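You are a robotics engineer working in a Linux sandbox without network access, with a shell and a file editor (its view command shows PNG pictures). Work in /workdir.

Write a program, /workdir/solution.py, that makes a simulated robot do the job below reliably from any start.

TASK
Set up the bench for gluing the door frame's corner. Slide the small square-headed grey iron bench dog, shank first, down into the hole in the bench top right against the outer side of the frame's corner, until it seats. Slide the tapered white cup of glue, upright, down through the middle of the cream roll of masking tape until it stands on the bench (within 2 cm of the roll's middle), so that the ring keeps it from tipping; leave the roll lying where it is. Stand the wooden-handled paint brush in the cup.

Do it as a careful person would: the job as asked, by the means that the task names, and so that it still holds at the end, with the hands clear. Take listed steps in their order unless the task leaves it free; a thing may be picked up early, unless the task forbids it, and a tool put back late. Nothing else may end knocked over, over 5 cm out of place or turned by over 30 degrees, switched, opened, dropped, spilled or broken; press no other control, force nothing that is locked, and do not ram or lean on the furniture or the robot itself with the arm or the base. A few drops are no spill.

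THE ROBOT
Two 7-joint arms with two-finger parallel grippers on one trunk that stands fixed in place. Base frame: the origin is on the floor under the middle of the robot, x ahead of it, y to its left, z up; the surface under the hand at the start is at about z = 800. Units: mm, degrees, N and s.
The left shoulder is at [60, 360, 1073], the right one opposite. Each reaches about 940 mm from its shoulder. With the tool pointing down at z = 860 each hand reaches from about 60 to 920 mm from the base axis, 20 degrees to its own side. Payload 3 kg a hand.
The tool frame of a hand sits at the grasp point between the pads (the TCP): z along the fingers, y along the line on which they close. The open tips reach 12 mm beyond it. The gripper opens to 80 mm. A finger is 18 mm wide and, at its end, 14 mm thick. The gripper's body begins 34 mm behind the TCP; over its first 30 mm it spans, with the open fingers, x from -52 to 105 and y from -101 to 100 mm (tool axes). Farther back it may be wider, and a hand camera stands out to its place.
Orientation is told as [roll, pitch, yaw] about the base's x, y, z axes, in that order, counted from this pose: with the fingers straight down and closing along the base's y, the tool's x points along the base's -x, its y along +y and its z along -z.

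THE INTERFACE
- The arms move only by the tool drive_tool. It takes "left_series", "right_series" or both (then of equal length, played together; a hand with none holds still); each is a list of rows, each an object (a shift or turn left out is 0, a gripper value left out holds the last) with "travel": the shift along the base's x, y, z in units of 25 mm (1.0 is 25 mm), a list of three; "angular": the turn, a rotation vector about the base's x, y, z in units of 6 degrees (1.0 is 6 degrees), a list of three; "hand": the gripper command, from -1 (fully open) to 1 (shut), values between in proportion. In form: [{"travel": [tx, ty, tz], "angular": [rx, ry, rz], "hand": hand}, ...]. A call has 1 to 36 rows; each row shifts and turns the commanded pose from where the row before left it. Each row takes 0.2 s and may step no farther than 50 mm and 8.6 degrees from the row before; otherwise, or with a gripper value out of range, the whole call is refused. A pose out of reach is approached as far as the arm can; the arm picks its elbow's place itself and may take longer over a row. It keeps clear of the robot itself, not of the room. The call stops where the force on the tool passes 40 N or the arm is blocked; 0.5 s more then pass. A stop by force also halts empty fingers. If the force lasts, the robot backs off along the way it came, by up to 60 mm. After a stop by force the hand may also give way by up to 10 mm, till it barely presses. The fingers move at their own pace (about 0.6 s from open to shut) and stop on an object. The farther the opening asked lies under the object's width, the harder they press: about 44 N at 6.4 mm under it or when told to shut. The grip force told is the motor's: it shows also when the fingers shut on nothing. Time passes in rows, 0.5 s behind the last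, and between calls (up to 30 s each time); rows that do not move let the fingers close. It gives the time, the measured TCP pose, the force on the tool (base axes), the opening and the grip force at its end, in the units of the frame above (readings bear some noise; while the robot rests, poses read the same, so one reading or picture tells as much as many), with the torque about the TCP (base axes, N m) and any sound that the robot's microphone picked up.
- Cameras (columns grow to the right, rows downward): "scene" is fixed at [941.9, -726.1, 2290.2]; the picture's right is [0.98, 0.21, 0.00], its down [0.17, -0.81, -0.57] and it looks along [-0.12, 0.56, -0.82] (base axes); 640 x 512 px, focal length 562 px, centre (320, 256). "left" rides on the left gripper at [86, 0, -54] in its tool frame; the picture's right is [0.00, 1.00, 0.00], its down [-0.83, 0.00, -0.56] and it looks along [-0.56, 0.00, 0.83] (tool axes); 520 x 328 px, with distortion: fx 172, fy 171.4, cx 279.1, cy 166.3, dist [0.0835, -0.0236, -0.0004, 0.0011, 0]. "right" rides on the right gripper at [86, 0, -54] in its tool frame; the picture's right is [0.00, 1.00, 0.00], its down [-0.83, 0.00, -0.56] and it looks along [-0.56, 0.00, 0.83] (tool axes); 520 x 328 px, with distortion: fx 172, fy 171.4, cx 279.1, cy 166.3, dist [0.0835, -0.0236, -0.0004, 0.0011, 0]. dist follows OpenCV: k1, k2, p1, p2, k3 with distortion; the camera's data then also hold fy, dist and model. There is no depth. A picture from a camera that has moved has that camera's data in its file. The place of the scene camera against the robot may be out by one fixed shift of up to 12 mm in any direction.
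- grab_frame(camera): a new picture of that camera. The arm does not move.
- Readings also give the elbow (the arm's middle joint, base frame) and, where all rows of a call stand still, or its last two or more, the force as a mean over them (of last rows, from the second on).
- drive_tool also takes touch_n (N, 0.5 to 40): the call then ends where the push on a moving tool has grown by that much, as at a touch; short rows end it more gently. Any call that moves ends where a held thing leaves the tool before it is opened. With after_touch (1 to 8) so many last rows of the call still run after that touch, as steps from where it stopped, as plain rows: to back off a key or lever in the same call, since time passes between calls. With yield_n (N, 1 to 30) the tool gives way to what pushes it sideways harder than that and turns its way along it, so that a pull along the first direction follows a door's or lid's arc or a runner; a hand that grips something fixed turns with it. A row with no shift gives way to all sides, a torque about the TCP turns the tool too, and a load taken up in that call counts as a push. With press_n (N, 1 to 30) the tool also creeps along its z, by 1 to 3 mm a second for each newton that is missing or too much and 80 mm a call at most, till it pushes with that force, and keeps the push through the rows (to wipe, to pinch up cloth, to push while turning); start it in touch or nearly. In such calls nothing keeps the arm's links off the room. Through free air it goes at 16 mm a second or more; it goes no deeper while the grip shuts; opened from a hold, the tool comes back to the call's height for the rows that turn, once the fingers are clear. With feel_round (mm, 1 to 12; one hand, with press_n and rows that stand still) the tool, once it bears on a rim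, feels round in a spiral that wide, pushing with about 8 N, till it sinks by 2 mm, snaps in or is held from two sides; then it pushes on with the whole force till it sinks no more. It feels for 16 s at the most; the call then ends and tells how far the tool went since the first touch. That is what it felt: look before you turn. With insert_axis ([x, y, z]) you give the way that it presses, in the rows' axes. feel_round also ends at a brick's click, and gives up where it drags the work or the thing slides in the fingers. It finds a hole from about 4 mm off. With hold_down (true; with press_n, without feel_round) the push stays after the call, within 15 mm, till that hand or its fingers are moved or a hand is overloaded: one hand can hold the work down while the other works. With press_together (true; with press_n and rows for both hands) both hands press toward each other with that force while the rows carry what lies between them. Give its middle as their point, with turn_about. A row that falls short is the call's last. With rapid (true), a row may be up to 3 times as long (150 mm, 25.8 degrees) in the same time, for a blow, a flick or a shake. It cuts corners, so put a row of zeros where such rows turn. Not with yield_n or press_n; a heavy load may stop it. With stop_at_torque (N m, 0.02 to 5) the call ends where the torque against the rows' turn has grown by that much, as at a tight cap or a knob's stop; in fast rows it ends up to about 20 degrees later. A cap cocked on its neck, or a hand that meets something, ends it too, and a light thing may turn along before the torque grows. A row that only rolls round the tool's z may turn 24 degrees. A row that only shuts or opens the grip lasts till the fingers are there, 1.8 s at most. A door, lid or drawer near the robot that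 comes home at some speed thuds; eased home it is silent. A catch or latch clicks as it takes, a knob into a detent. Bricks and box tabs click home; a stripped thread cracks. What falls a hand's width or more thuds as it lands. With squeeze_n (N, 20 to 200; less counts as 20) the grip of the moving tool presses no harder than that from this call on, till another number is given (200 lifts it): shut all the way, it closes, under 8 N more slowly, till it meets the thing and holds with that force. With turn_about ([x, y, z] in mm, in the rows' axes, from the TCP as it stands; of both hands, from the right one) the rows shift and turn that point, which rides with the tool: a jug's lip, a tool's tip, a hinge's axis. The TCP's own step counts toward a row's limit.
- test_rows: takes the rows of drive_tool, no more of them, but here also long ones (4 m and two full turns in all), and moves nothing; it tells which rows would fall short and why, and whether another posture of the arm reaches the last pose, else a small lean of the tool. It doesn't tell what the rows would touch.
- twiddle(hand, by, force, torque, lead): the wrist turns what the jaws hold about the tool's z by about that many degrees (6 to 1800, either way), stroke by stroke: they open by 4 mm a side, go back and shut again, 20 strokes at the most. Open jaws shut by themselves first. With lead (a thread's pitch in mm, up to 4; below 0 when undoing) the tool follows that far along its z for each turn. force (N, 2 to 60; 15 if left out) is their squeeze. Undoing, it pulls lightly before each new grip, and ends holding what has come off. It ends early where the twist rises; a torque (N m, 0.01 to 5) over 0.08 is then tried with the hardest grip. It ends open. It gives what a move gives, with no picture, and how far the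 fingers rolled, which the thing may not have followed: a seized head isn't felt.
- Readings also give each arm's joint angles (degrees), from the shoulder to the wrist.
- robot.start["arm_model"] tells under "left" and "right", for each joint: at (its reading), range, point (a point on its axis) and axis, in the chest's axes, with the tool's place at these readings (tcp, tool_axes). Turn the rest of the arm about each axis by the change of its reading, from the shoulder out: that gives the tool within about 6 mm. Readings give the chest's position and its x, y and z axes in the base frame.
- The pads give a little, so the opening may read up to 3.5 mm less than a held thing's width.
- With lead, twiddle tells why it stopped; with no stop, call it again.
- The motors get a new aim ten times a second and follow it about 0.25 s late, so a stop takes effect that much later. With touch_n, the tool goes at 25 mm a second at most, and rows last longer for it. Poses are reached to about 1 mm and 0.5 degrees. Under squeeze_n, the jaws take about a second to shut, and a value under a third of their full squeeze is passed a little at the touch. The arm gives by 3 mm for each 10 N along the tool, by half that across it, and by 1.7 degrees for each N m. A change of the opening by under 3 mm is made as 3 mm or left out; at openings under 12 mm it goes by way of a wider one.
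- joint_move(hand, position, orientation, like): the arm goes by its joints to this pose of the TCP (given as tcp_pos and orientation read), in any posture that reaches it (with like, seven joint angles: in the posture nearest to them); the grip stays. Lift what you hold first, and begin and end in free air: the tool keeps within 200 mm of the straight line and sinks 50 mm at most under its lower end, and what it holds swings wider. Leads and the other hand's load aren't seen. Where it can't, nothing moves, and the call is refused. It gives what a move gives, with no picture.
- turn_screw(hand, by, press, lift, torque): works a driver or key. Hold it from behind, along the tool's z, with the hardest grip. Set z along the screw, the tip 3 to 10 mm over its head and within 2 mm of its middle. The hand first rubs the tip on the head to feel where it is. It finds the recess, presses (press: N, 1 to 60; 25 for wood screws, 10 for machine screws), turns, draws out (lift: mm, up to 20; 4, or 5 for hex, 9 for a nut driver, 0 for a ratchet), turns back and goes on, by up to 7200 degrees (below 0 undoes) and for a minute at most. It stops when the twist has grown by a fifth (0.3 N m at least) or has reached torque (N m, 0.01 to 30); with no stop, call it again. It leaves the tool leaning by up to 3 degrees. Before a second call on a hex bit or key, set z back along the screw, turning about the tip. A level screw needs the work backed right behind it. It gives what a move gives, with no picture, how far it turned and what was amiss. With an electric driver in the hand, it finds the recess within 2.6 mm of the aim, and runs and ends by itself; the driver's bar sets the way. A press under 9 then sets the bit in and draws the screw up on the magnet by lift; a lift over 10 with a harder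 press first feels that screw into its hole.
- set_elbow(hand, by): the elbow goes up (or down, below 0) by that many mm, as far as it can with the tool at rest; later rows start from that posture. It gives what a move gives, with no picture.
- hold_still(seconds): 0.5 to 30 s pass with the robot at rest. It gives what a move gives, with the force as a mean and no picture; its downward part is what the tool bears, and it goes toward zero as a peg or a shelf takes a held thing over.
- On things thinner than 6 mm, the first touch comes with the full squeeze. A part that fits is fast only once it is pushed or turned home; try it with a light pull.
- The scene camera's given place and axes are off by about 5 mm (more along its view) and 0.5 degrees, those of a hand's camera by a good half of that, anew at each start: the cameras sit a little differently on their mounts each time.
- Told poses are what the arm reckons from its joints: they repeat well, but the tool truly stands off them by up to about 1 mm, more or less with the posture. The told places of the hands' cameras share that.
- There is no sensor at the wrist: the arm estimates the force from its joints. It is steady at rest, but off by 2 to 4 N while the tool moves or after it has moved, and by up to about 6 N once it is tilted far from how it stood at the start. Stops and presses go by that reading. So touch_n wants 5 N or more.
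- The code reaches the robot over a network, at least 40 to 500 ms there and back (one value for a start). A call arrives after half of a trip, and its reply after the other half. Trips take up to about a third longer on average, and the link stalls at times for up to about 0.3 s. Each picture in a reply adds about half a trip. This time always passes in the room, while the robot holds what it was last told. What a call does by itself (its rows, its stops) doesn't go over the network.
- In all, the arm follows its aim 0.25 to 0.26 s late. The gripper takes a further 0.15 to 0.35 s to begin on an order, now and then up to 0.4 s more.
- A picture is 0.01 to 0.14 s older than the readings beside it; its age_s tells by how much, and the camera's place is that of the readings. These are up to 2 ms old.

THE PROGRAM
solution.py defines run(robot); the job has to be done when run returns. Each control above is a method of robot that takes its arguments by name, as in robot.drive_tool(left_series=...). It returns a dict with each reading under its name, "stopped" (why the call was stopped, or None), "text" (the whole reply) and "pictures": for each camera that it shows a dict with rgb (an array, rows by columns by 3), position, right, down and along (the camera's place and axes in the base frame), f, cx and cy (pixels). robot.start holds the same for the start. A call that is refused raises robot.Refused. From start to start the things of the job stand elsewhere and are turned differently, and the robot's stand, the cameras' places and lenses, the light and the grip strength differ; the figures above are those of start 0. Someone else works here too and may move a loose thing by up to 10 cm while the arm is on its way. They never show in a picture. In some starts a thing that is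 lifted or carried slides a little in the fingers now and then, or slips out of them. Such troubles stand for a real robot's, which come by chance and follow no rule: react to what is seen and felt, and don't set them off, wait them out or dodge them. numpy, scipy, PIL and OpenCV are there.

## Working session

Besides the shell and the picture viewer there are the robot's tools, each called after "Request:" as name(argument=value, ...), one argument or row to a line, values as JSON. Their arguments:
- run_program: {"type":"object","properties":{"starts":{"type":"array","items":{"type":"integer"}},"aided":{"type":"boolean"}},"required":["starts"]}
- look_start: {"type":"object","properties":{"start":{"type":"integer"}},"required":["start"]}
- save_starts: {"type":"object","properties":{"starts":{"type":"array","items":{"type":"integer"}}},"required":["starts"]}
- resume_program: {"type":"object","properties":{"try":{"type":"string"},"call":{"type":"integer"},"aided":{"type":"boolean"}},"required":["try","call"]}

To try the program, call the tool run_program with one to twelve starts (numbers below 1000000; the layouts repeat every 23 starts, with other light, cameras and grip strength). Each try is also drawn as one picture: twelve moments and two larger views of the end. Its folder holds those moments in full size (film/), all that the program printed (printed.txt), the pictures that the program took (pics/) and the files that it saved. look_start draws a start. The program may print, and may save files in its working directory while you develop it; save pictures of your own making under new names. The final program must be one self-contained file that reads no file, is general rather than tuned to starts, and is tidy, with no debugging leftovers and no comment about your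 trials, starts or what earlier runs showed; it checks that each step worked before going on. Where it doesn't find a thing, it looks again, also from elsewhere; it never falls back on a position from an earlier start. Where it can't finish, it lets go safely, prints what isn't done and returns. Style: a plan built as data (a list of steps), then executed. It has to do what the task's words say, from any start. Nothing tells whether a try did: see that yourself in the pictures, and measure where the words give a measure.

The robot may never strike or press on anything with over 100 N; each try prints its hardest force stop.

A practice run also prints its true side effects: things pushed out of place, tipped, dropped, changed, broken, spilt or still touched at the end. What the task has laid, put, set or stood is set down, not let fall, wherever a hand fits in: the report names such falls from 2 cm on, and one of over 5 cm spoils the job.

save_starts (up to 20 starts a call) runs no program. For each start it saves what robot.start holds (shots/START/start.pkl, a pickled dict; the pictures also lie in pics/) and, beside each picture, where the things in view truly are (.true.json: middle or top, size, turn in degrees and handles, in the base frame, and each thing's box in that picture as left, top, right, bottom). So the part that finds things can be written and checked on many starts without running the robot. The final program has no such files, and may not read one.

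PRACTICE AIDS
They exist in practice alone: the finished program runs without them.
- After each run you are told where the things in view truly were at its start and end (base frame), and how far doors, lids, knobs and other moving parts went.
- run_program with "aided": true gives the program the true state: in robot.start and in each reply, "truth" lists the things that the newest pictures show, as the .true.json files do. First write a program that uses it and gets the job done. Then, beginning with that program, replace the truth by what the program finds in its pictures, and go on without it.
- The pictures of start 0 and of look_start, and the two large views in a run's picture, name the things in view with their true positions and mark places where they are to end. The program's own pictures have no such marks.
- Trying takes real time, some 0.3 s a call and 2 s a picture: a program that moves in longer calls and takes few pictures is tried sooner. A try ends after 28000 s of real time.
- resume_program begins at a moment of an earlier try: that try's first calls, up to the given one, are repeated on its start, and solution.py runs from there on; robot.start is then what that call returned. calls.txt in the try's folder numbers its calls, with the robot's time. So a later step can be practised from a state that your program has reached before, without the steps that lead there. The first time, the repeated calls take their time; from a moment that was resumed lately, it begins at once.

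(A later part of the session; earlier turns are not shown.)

View /workdir/dev/m0.png

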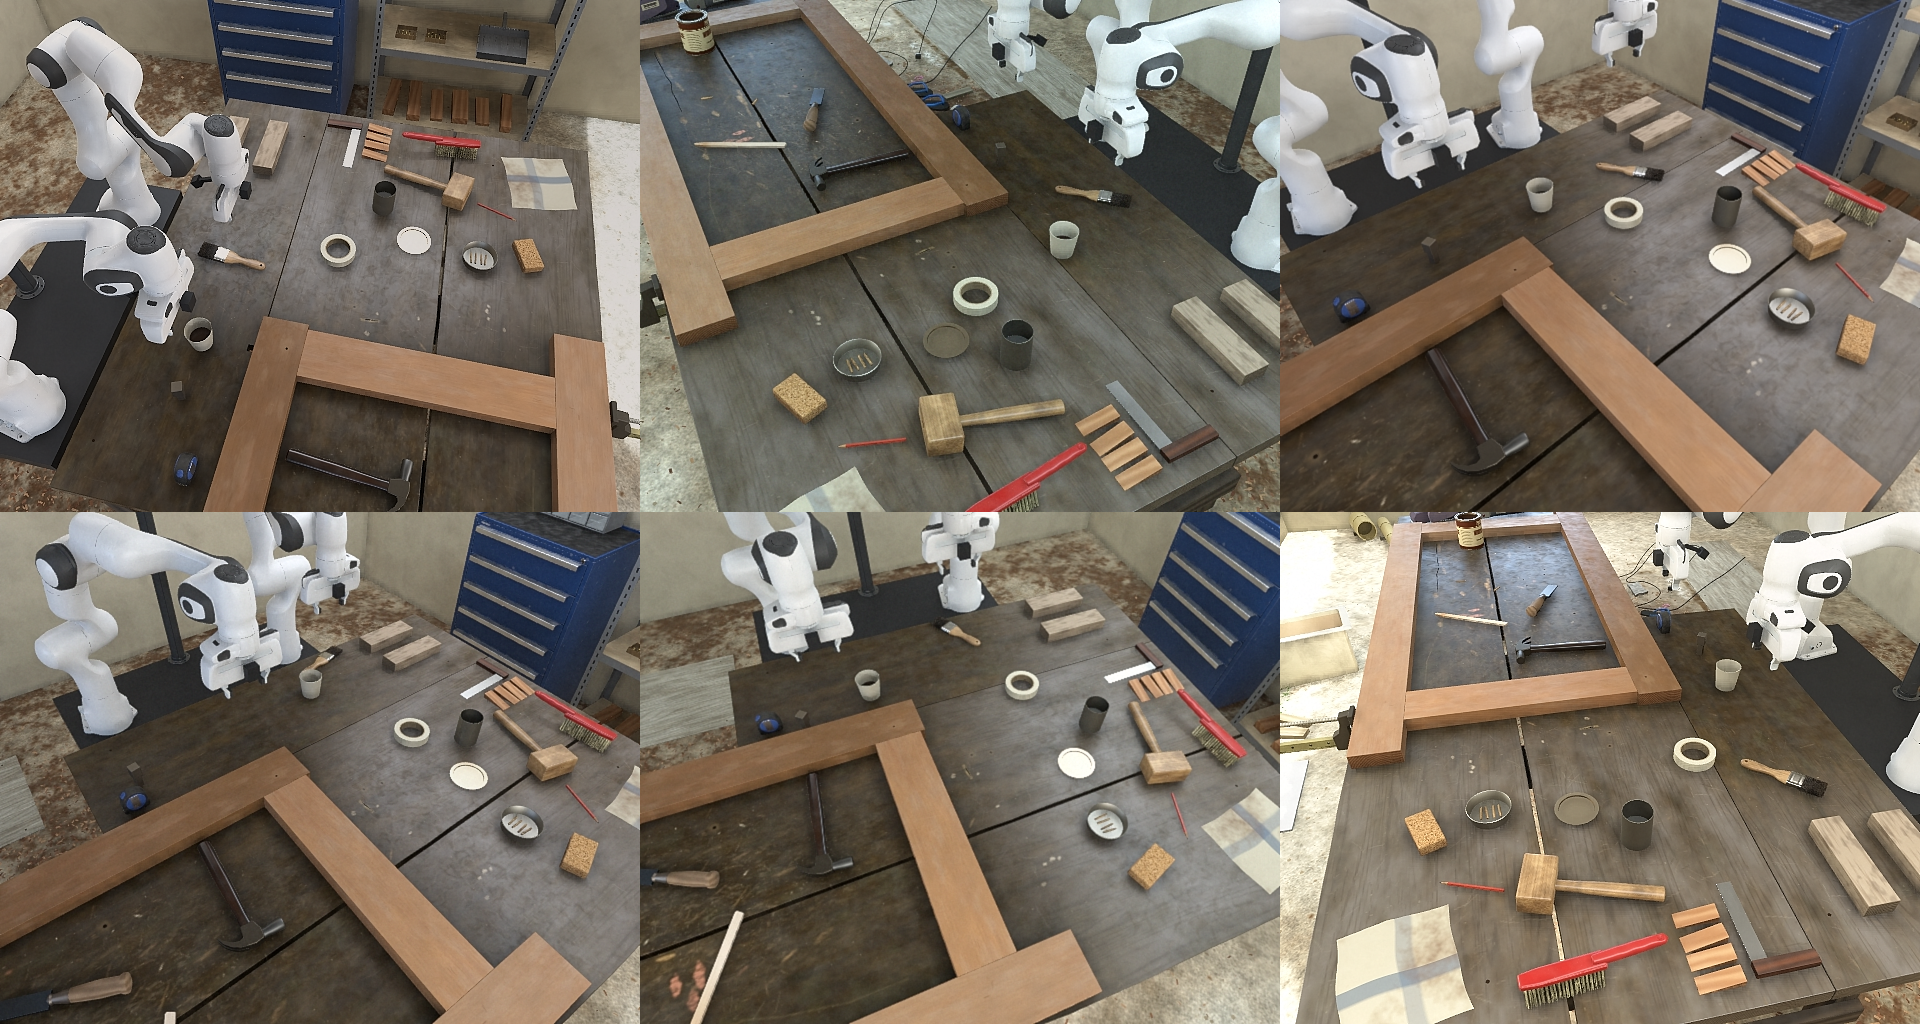

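View /workdir/dev/m1.png

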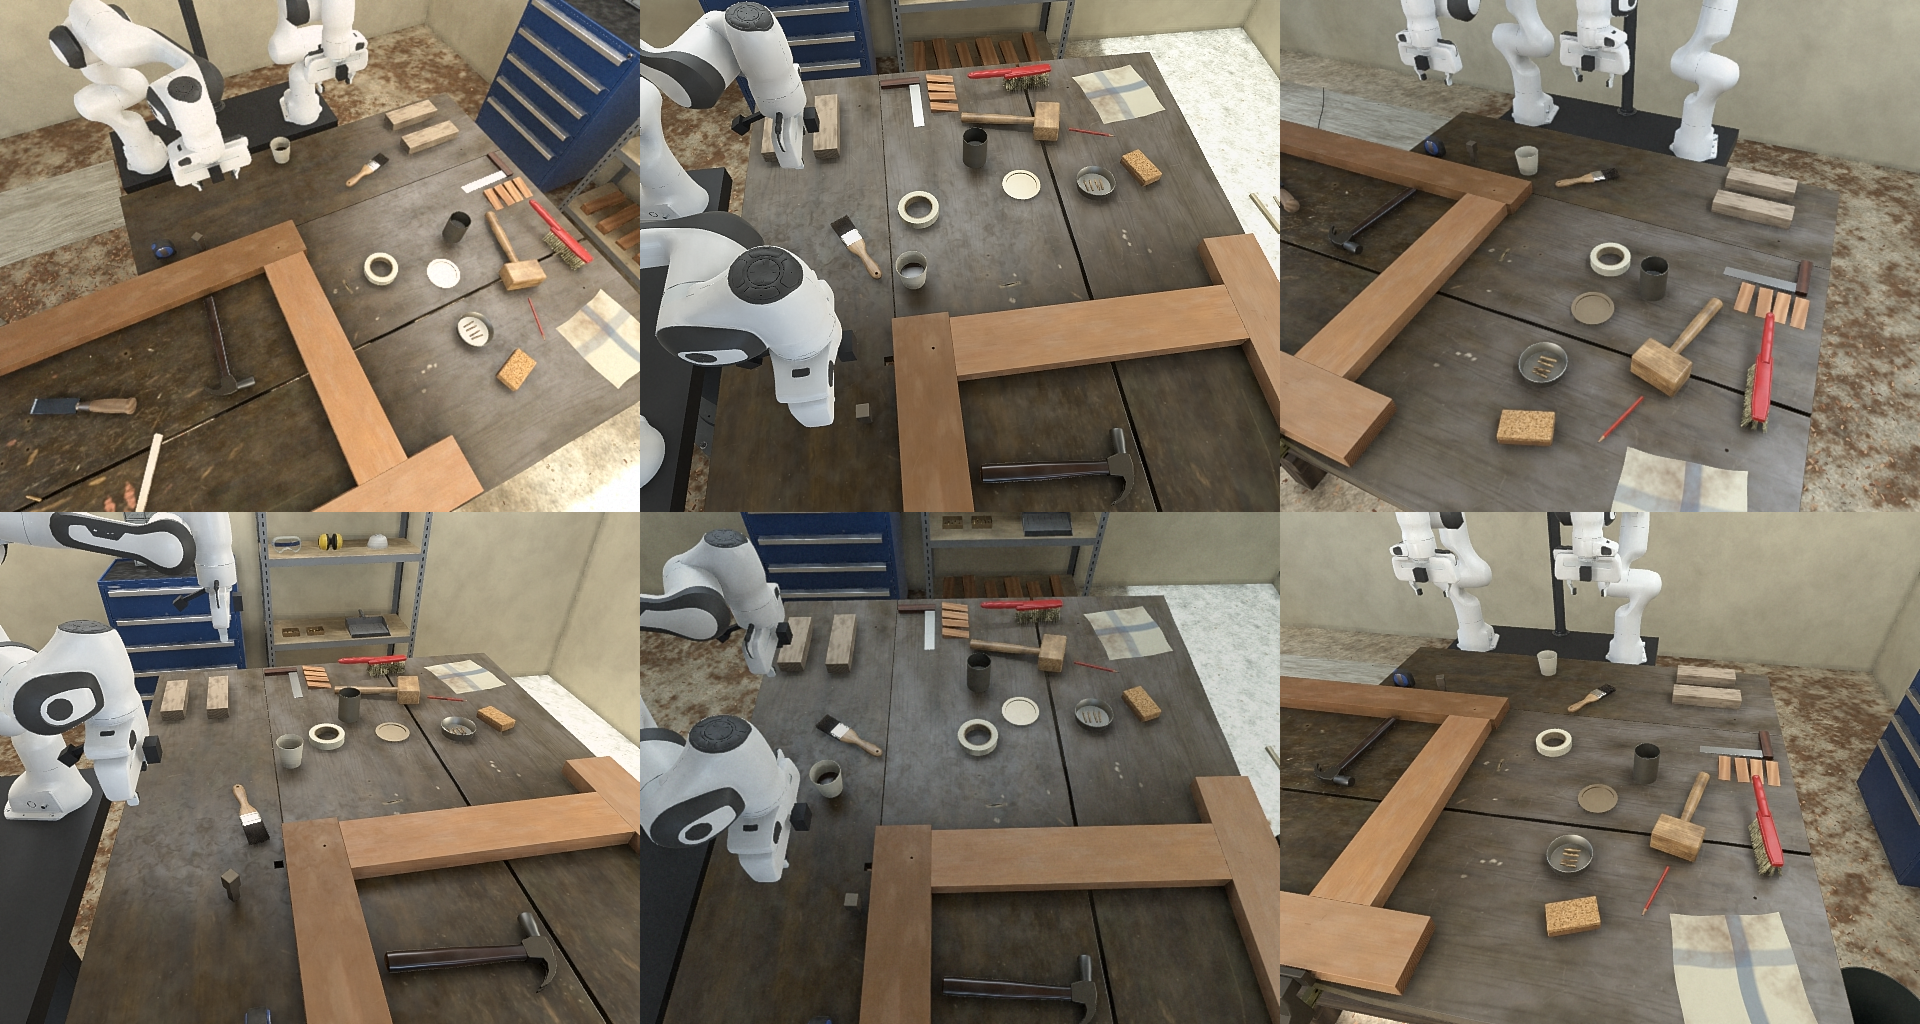

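```bash
cd /workdir; python3 -c "
import cv2,numpy as np
ims=[np.hstack([cv2.imread(f'shots/{s}/pics/000_{c}.png') for c in ('right','left')]) for s in range(6)]
cv2.imwrite(f'dev/h0.png',np.vstack([np.hstack(ims[0:2]),np.hstack(ims[2:4]),np.hstack(ims[4:6])]))
"; cat shots/1/pics/000_left.true.json; echo; cat shots/3/pics/000_left.true.json
```

```text
{"time_s": 0.0, "things": [{"name": "iron bench dog", "centre": [536.0, -276.0, 837.0], "size": [28.0, 28.0, 75.0], "yaw": -17.0, "tilt": 0, "foot_top_z": [800.0, 875.0], "box": [-7, 82, 52, 108]}, {"name": "dog hole", "top": [598.0, -180.0, 760.0], "size": [22.0, 22.0], "yaw": -90.0}, {"name": "glue cup", "centre": [589.0, 156.0, 838.0], "size": [78.0, 76.0, 75.0], "yaw": 80.0, "tilt": 0, "foot_top_z": [800.0, 875.0], "box": [231, 103, 270, 146]}, {"name": "bench end", "top": [1080.0, 450.0, 800.0], "size": [740.0, 900.0], "yaw": -90.0}, {"name": "paint brush", "centre": [373.0, -4.0, 808.0], "size": [220.0, 51.0, 17.0], "yaw": 135.0, "tilt": 0, "foot_top_z": [800.0, 817.0], "handles": [[419.0, -50.0, 808.0]], "box": [108, -46, 177, 46]}, {"name": "tape measure", "centre": [537.0, -540.0, 833.0], "size": [72.0, 32.0, 67.0], "yaw": -90.0, "tilt": 1, "foot_top_z": [800.0, 867.0]}]}
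{"time_s": 0.0, "things": [{"name": "iron bench dog", "centre": [462.0, -401.0, 837.0], "size": [28.0, 28.0, 75.0], "yaw": 8.0, "tilt": 0, "foot_top_z": [800.0, 875.0]}, {"name": "dog hole", "top": [598.0, -80.0, 760.0], "size": [22.0, 22.0], "yaw": -90.0}, {"name": "glue cup", "centre": [403.0, 257.0, 838.0], "size": [78.0, 76.0, 75.0], "yaw": -177.0, "tilt": 0, "foot_top_z": [800.0, 875.0], "box": [214, 69, 263, 121]}, {"name": "bench end", "top": [1080.0, 550.0, 800.0], "size": [740.0, 900.0], "yaw": -90.0}, {"name": "paint brush", "centre": [272.0, 397.0, 808.0], "size": [220.0, 51.0, 17.0], "yaw": 107.0, "tilt": 0, "foot_top_z": [800.0, 817.0], "handles": [[290.0, 335.0, 808.0]], "box": [256, -46, 413, 29]}]}
```

View /workdir/dev/h0.png

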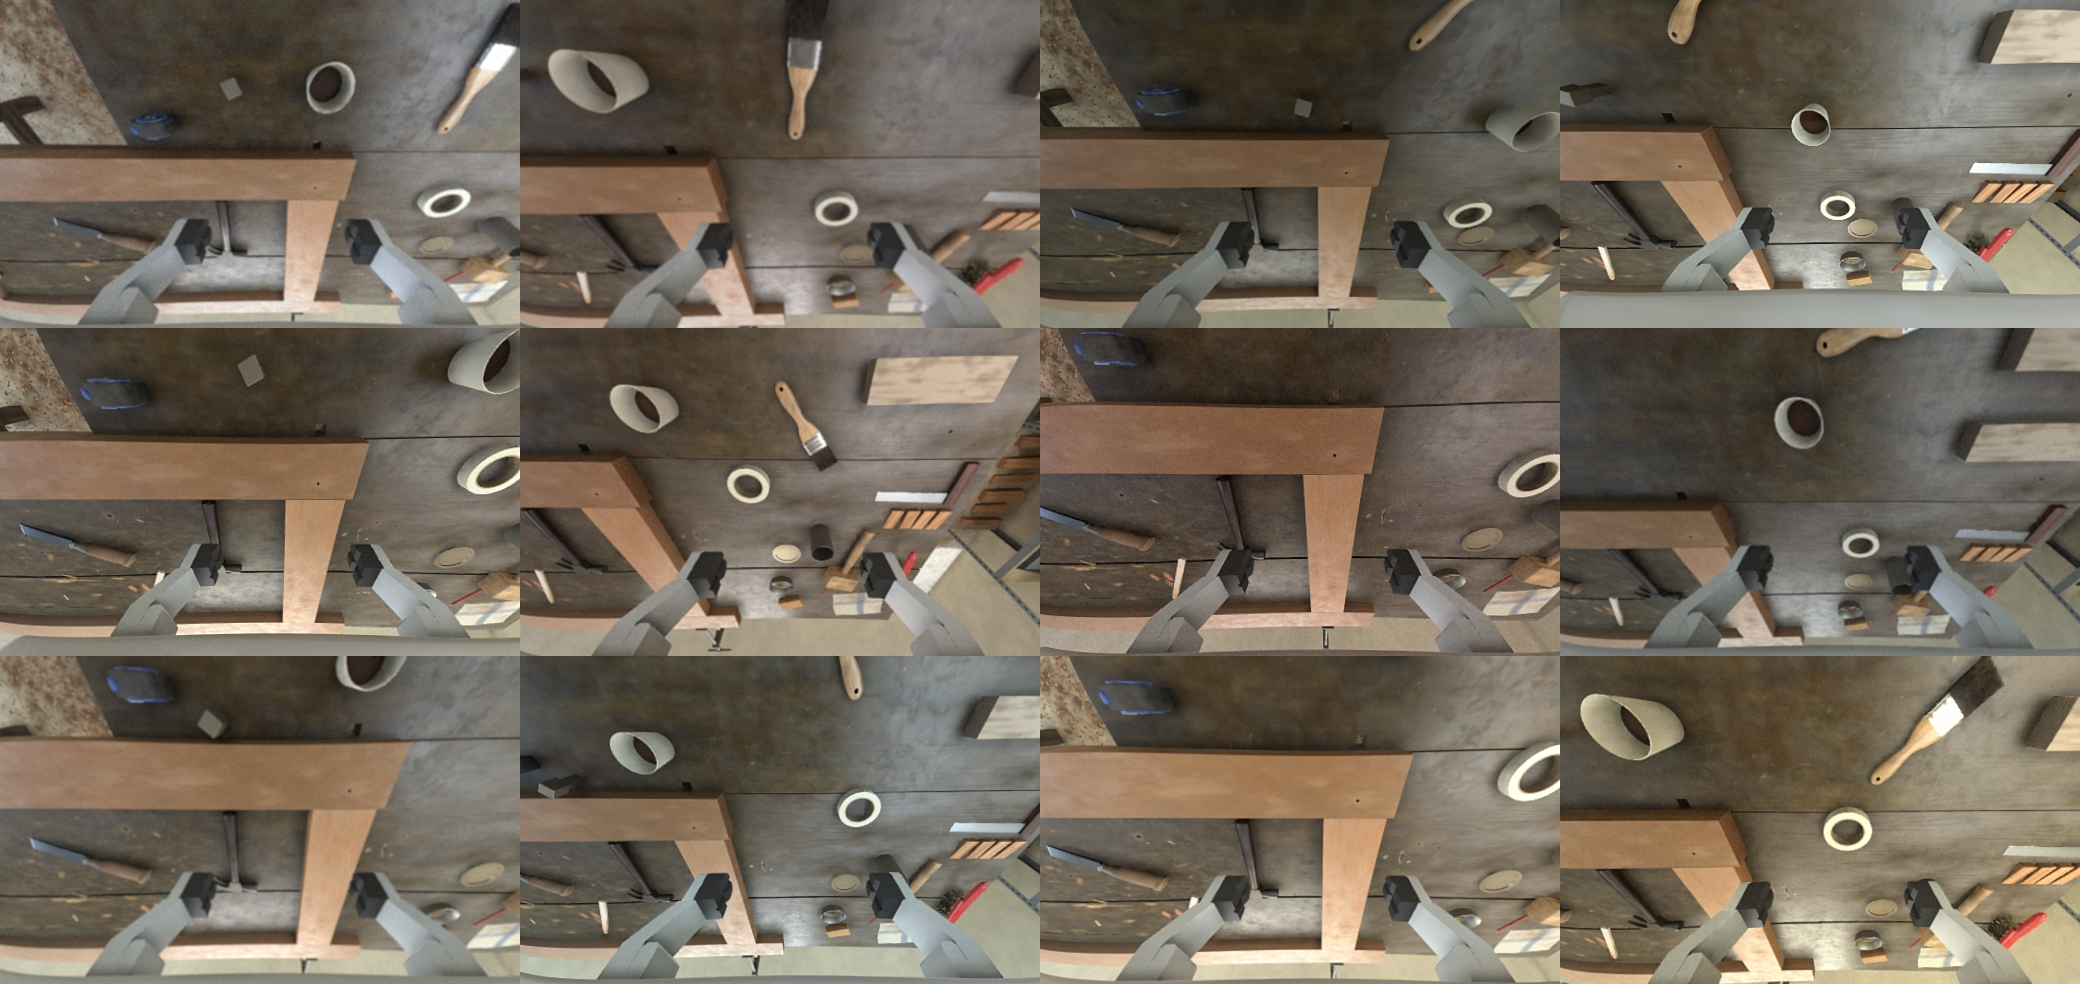

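```bash
cd /workdir; cat > dev/xlib.py <<'E'
import numpy as np, pickle, time
from scipy.spatial.transform import Rotation as Rot
R0=np.diag([-1.,1,-1])
def ori(rpy): return Rot.from_euler('xyz',rpy,degrees=True).as_matrix()@R0
class X:
    def __init__(s,robot):
        s.r=robot; s.last=robot.start; s.n=0; s.shots=[]
    def pose(s,h): return np.array(s.last[h+'_tcp_pos']),ori(s.last[h+'_orientation'])
    def move(s,h,p,R=None,grip=None,step=40,ang=8,**kw):
        p0,Ra=s.pose(h); R=Ra if R is None else R
        d=np.array(p,float)-p0; rv=Rot.from_matrix(R@Ra.T).as_rotvec(degrees=True)
        n=int(max(1,np.ceil(np.linalg.norm(d)/step),np.ceil(np.linalg.norm(rv)/ang)))
        row={'travel':list(d/n/25),'angular':list(rv/n/6)}
        if grip is not None: row['hand']=1-grip/40
        while n>0:
            k=min(n,36); n-=k
            s.last=s.r.drive_tool(**{h+'_series':[row]*k},**kw)
            if s.last['stopped']: print('STOP',s.last['stopped']); break
        return s.last
    def grip(s,h,w,**kw):
        s.last=s.r.drive_tool(**{h+'_series':[{'hand':1-w/40}]},**kw); return s.last
    def shot(s,c,tag=''):
        r=s.r.grab_frame(camera=c)
        d={k:v for k,v in r.items() if k!='pictures'}; d['pic']=dict(r['pictures'][c]); d['cam']=c; d['tag']=tag
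        d['state']={k:v for k,v in s.last.items() if k not in('pictures',)}
        s.shots.append(d); return r
    def save(s,name='shots.pkl'): pickle.dump(s.shots,open(name,'wb'))
    def show(s,h,t=''):
        l=s.last; print(t,'t',l['time_s'],l[h+'_tcp_pos'],l[h+'_orientation'],'F',l[h+'_ft_force'],'T',l[h+'_wrist_torque'],'w',l[h+'_grip_width'],l[h+'_grip_force'],'q',l[h+'_joint angles'],l['stopped'])
def things(r): return {o['name']:o for o in r['truth']} if isinstance(r['truth'],list) else r['truth']
E
cat dev/xlib.py > solution.py; cat >> solution.py <<'E'
def run(robot):
    x=X(robot)
    print(robot.start['truth'])
    dog=np.array([454,-259,875.]); hole=np.array([598,-80,800.]); cup=np.array([455,-90,875.])
    t=time.time()
    r=x.move('right',[454,-259,1000],ori([0,0,0])); print(time.time()-t); print(r.keys(), list(r['pictures'].keys())); print(r['text'])
    r=x.shot('right','dog high'); print(r.keys(),r['text'])
    x.move('right',[454,-259,920],ori([0,0,21])); x.show('right'); x.shot('right','dog')
    x.move('right',[420,-270,900],ori([0,0,21])); x.show('right'); x.shot('right','dog side')
    x.move('right',[410,-275,850],ori([0,-15,21])); x.show('right'); x.shot('right','dog side2')
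    x.move('right',[410,-275,960],ori([0,0,0]))
    x.move('right',[598,-80,960],ori([0,0,0])); x.show('right'); x.shot('right','hole')
    x.move('right',[598,-80,890],ori([0,0,0])); x.show('right'); x.shot('right','hole'); x.shot('scene')
    x.move('right',[598,-80,960],ori([0,0,0]))
    x.move('right',[455,-90,960],ori([0,0,0])); x.shot('right','cup')
    x.move('right',[455,-90,900],ori([0,0,0])); x.shot('right','cup')
    x.move('right',[520,-90,940],ori([0,0,0])); x.shot('right','cup')
    x.move('right',[480,-150,1000],ori([0,0,0]))
    x.move('left',[470,204,1000],ori([0,0,0])); x.shot('left','brush')
    x.move('left',[470,204,900],ori([0,0,0])); x.shot('left','brush')
    x.move('left',[470,204,900],ori([0,0,-80])); x.show('left'); x.shot('left','brush')
    x.move('left',[470,150,900],ori([-30,0,0])@np.eye(3)); x.show('left'); x.shot('left','brush')
    x.move('left',[470,150,920],ori([0,0,-90])); x.show('left'); x.shot('left','cup side')
    x.move('left',[500,200,1000],ori([0,0,0]))
    x.move('left',[777,303,950],ori([0,0,0])); x.show('left'); x.shot('left','tape')
    x.move('left',[777,303,880],ori([0,0,0])); x.show('left'); x.shot('left','tape')
    x.move('left',[600,200,1050],ori([0,0,0]))
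    x.save()
E
```

```text
(no output)
```

Request:
run_program(
  starts=[0],
  aided=true,
)

```text
start 0: the program ran to its end; ended at 53 s after 38 calls; force stops 0; side effects: none; picture: runs/003_start0/film.png
truly, at the start (base frame, mm): iron bench dog middle [454.0, -259.0, 837.0], turned 21.0 degrees; dog hole top [598.0, -80.0, 760.0], turned -90.0 degrees; glue cup middle [455.0, -90.0, 838.0], turned 171.0 degrees; bench end top [1080.0, 550.0, 800.0], turned -90.0 degrees; paint brush middle [452.0, 206.0, 808.0], turned 173.0 degrees; masking tape middle [777.0, 303.0, 812.0], turned -90.0 degrees; tape measure middle [537.0, -440.0, 833.0], turned -90.0 degrees
truly, at the end (base frame, mm): iron bench dog middle [454.0, -259.0, 837.0], turned 21.0 degrees; dog hole top [598.0, -80.0, 760.0], turned -90.0 degrees; glue cup middle [455.0, -90.0, 838.0], turned 171.0 degrees; bench end top [1080.0, 550.0, 800.0], turned -90.0 degrees; paint brush middle [452.0, 206.0, 808.0], turned 173.0 degrees; masking tape middle [777.0, 303.0, 812.0], turned -90.0 degrees; tape measure middle [537.0, -440.0, 833.0], turned -90.0 degrees
force', 'right_joint angles', 'right_elbow', "right joints allow a turn about the tool's z of", 'chest position', 'chest axes', 'truth', 'pictures']) []
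time_s: 1.7
left_tcp_pos: [496.4, 201.4, 1092.9]
left_orientation: [0.0, 0.0, 0.0]
left_ft_force: [-0.2, 0.6, 0.0]
left_wrist_torque: [-0.05, -0.08, 0.02]
left_grip_width: 80.0
left_grip_force: 0.1
left_joint angles: [11.4, -15.4, 8.0, 132.1, 2.4, 63.2, 18.0]
left_elbow: [53.1, 350.1, 1398.9]
right_tcp_pos: [453.6, -259.1, 1000.0]
right_orientation: [0.1, 0.0, 0.0]
right_ft_force: [-1.9, 0.5, 2.9]
right_wrist_torque: [-0.06, 0.03, 0.06]
right_grip_width: 80.0
right_grip_force: 0.0
right_joint angles: [10.3, -19.0, 4.0, 150.3, 1.9, 48.6, 12.9]
right_elbow: [34.0, -359.0, 1398.9]
right joints allow a turn about the tool's z of: [150.0, -270.0]
chest position: [-0.2, 0.1, 1073.1]
chest axes: [[1.0, 0.0, 0.0001], [0.0, 1.0, -0.0001], [-0.0001, 0.0001, 1.0]]
dict_keys(['stopped', 'text', 'taken', 'truth', 'pictures']) taken
 t 3.8 [454.0, -258.6, 919.6] [0.0, 0.0, 21.1] F [-2.1, -0.2, 1.2] T [0.01, -0.09, 0.12] w 80.0 0.1 q [12.7, -8.5, 1.7, 154.3, 0.5, 34.2, -7.1] None
 t 5.5 [420.2, -270.3, 900.6] [0.0, -0.2, 20.9] F [-0.3, -0.3, 1.8] T [0.08, 0.03, -0.03] w 80.0 0.1 q [12.6, -11.2, 1.6, 161.3, 0.7, 29.8, -7.4] None
 t 9.6 [409.9, -274.2, 849.8] [-0.1, -14.9, 21.4] F [-0.2, -1.3, 1.5] T [0.17, 0.05, 0.26] w 80.0 0.1 q [-64.4, -20.7, 95.2, 161.8, 87.2, 17.3, -72.2] None
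 t 14.8 [597.3, -81.2, 959.6] [0.0, 0.2, 0.0] F [-1.0, -1.1, 1.4] T [0.09, 0.07, 0.0] w 80.0 0.0 q [-89.3, -45.5, 105.8, 109.7, 49.0, 65.5, -3.1] None
 t 17.4 [598.5, -79.6, 890.4] [0.2, 0.0, 0.0] F [-3.7, -0.8, -0.5] T [0.07, -0.19, 0.03] w 80.0 0.0 q [-93.4, -49.9, 113.0, 110.8, 55.0, 59.5, -5.9] None
 t 34.3 [469.9, 203.7, 900.5] [-0.2, 0.0, -80.1] F [-0.3, -0.4, -0.7] T [-0.01, -0.03, 0.0] w 80.0 0.0 q [12.0, -0.8, 8.9, 148.8, 0.4, 32.1, -59.6] None
 t 38.0 [470.0, 149.9, 900.5] [-30.0, 0.1, 0.5] F [0.4, 0.3, -1.8] T [-0.46, 0.14, -0.05] w 80.0 0.0 q [12.6, 1.8, 10.6, 147.2, 58.5, 32.1, -27.3] None
 t 41.8 [469.3, 149.8, 919.4] [0.3, 0.1, -90.8] F [0.1, 1.1, -0.6] T [-0.16, -0.06, -0.04] w 80.0 0.1 q [15.0, -0.4, 12.3, 144.7, -0.3, 35.5, -63.3] None
 t 48.1 [777.1, 303.1, 951.2] [0.0, 0.2, 0.2] F [-1.6, 0.3, -1.5] T [-0.1, -0.12, -0.11] w 80.0 0.1 q [0.9, 37.4, 4.8, 82.0, -3.3, 61.0, 6.5] None
 t 49.9 [776.7, 302.5, 879.4] [0.0, 0.2, -0.3] F [-1.0, 0.3, -0.6] T [-0.04, -0.09, -0.05] w 80.0 0.0 q [1.1, 42.7, 4.4, 84.1, -3.7, 53.5, 6.3] None
```

```bash
cd /workdir; ls -R runs/003_start0 | head -80; head -c 1500 runs/003_start0/printed.txt; cat runs/003_start0/calls.txt | head -20
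python3 -c "
import pickle,cv2,numpy as np,glob
S=pickle.load(open(glob.glob('runs/003_start0/**/shots.pkl',recursive=True)[0],'rb'))
ims=[s['pic']['rgb'][...,::-1] for s in S if s['cam']!='scene']
print(len(ims),[s['tag'] for s in S])
def mont(ims,n):
    ims=list(ims)
    while len(ims)%n: ims.append(ims[0]*0)
    return np.vstack([np.hstack(ims[i:i+n]) for i in range(0,len(ims),n)])
cv2.imwrite('dev/a.png',cv2.resize(mont(ims[:6],2),None,fx=1.7,fy=1.7,interpolation=cv2.INTER_CUBIC))
cv2.imwrite('dev/b.png',mont(ims[6:],3))
"
```

```text
runs/003_start0:
calls.txt
film
film.png
pics
printed.txt
shots.pkl
solution.py

runs/003_start0/film:
00_0s.png
01_6s.png
02_13s.png
03_18s.png
04_18s.png
05_23s.png
06_23s.png
07_29s.png
08_34s.png
09_42s.png
10_48s.png
11_53s.png

runs/003_start0/pics:
000_left.json
000_left.png
000_right.json
000_right.png
000_scene.json
000_scene.png
002_right.json
002_right.png
004_right.json
004_right.png
007_right.json
007_right.png
009_right.json
009_right.png
013_right.json
013_right.png
015_right.json
015_right.png
017_scene.json
017_scene.png
020_right.json
020_right.png
023_right.json
023_right.png
025_right.json
025_right.png
029_left.json
029_left.png
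031_left.json
031_left.png
034_left.json
034_left.png
036_left.json
036_left.png
039_left.json
039_left.png
043_left.json
043_left.png
045_left.json
045_left.png
[{'name': 'iron bench dog', 'centre': [454.0, -259.0, 837.0], 'size': [28.0, 28.0, 75.0], 'yaw': 21.0, 'tilt': 0, 'foot_top_z': [800.0, 875.0]}, {'name': 'dog hole', 'top': [598.0, -80.0, 760.0], 'size': [22.0, 22.0], 'yaw': -90.0}, {'name': 'glue cup', 'centre': [455.0, -90.0, 838.0], 'size': [78.0, 76.0, 75.0], 'yaw': 171.0, 'tilt': 0, 'foot_top_z': [800.0, 875.0]}, {'name': 'bench end', 'top': [1080.0, 550.0, 800.0], 'size': [740.0, 900.0], 'yaw': -90.0}, {'name': 'paint brush', 'centre': [452.0, 206.0, 808.0], 'size': [220.0, 51.0, 17.0], 'yaw': 173.0, 'tilt': 0, 'foot_top_z': [800.0, 817.0], 'handles': [[516.0, 199.0, 808.0]]}, {'name': 'masking tape', 'centre': [777.0, 303.0, 812.0], 'size': [112.0, 112.0, 25.0], 'yaw': -90.0, 'tilt': 0, 'foot_top_z': [800.0, 825.0]}, {'name': 'tape measure', 'centre': [537.0, -440.0, 833.0], 'size': [72.0, 32.0, 67.0], 'yaw': -90.0, 'tilt': 1, 'foot_top_z': [800.0, 867.0]}]
0.5129091739654541
dict_keys(['stopped', 'text', 'time_s', 'left_tcp_pos', 'left_orientation', 'left_ft_force', 'left_wrist_torque', 'left_grip_width', 'left_grip_force', 'left_joint angles', 'left_elbow', 'right_tcp_pos', 'right_orientation', 'right_ft_force', 'right_wrist_torque', 'right_grip_width', 'right_grip_force', 'right_joint angles', 'right_elbow', "right joints allow a turn about the tool's z of", 'chest position', 'chest axes', 'truth', 'pictures']) []
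time_s: 1.7
left_tcp_pos: [496.4, 201.4, 1092.9]
left_orientation: [0.0, 0.0, 0.0]
left_ft_force: [-0.21 1.7 s drive_tool
2 2.1 s grab_frame
3 3.8 s drive_tool
4 4.1 s grab_frame
5 5.5 s drive_tool
6 6.0 s grab_frame
7 9.6 s drive_tool
8 9.9 s grab_frame
9 12.5 s drive_tool
10 14.8 s drive_tool
11 15.2 s grab_frame
12 17.4 s drive_tool
13 17.7 s grab_frame
14 18.3 s grab_frame
15 19.8 s drive_tool
16 21.5 s drive_tool
17 21.8 s grab_frame
18 23.3 s drive_tool
19 23.7 s grab_frame
20 25.1 s drive_tool
16 ['dog high', 'dog', 'dog side', 'dog side2', 'hole', 'hole', '', 'cup', 'cup', 'cup', 'brush', 'brush', 'brush', 'brush', 'cup side', 'tape', 'tape']
```

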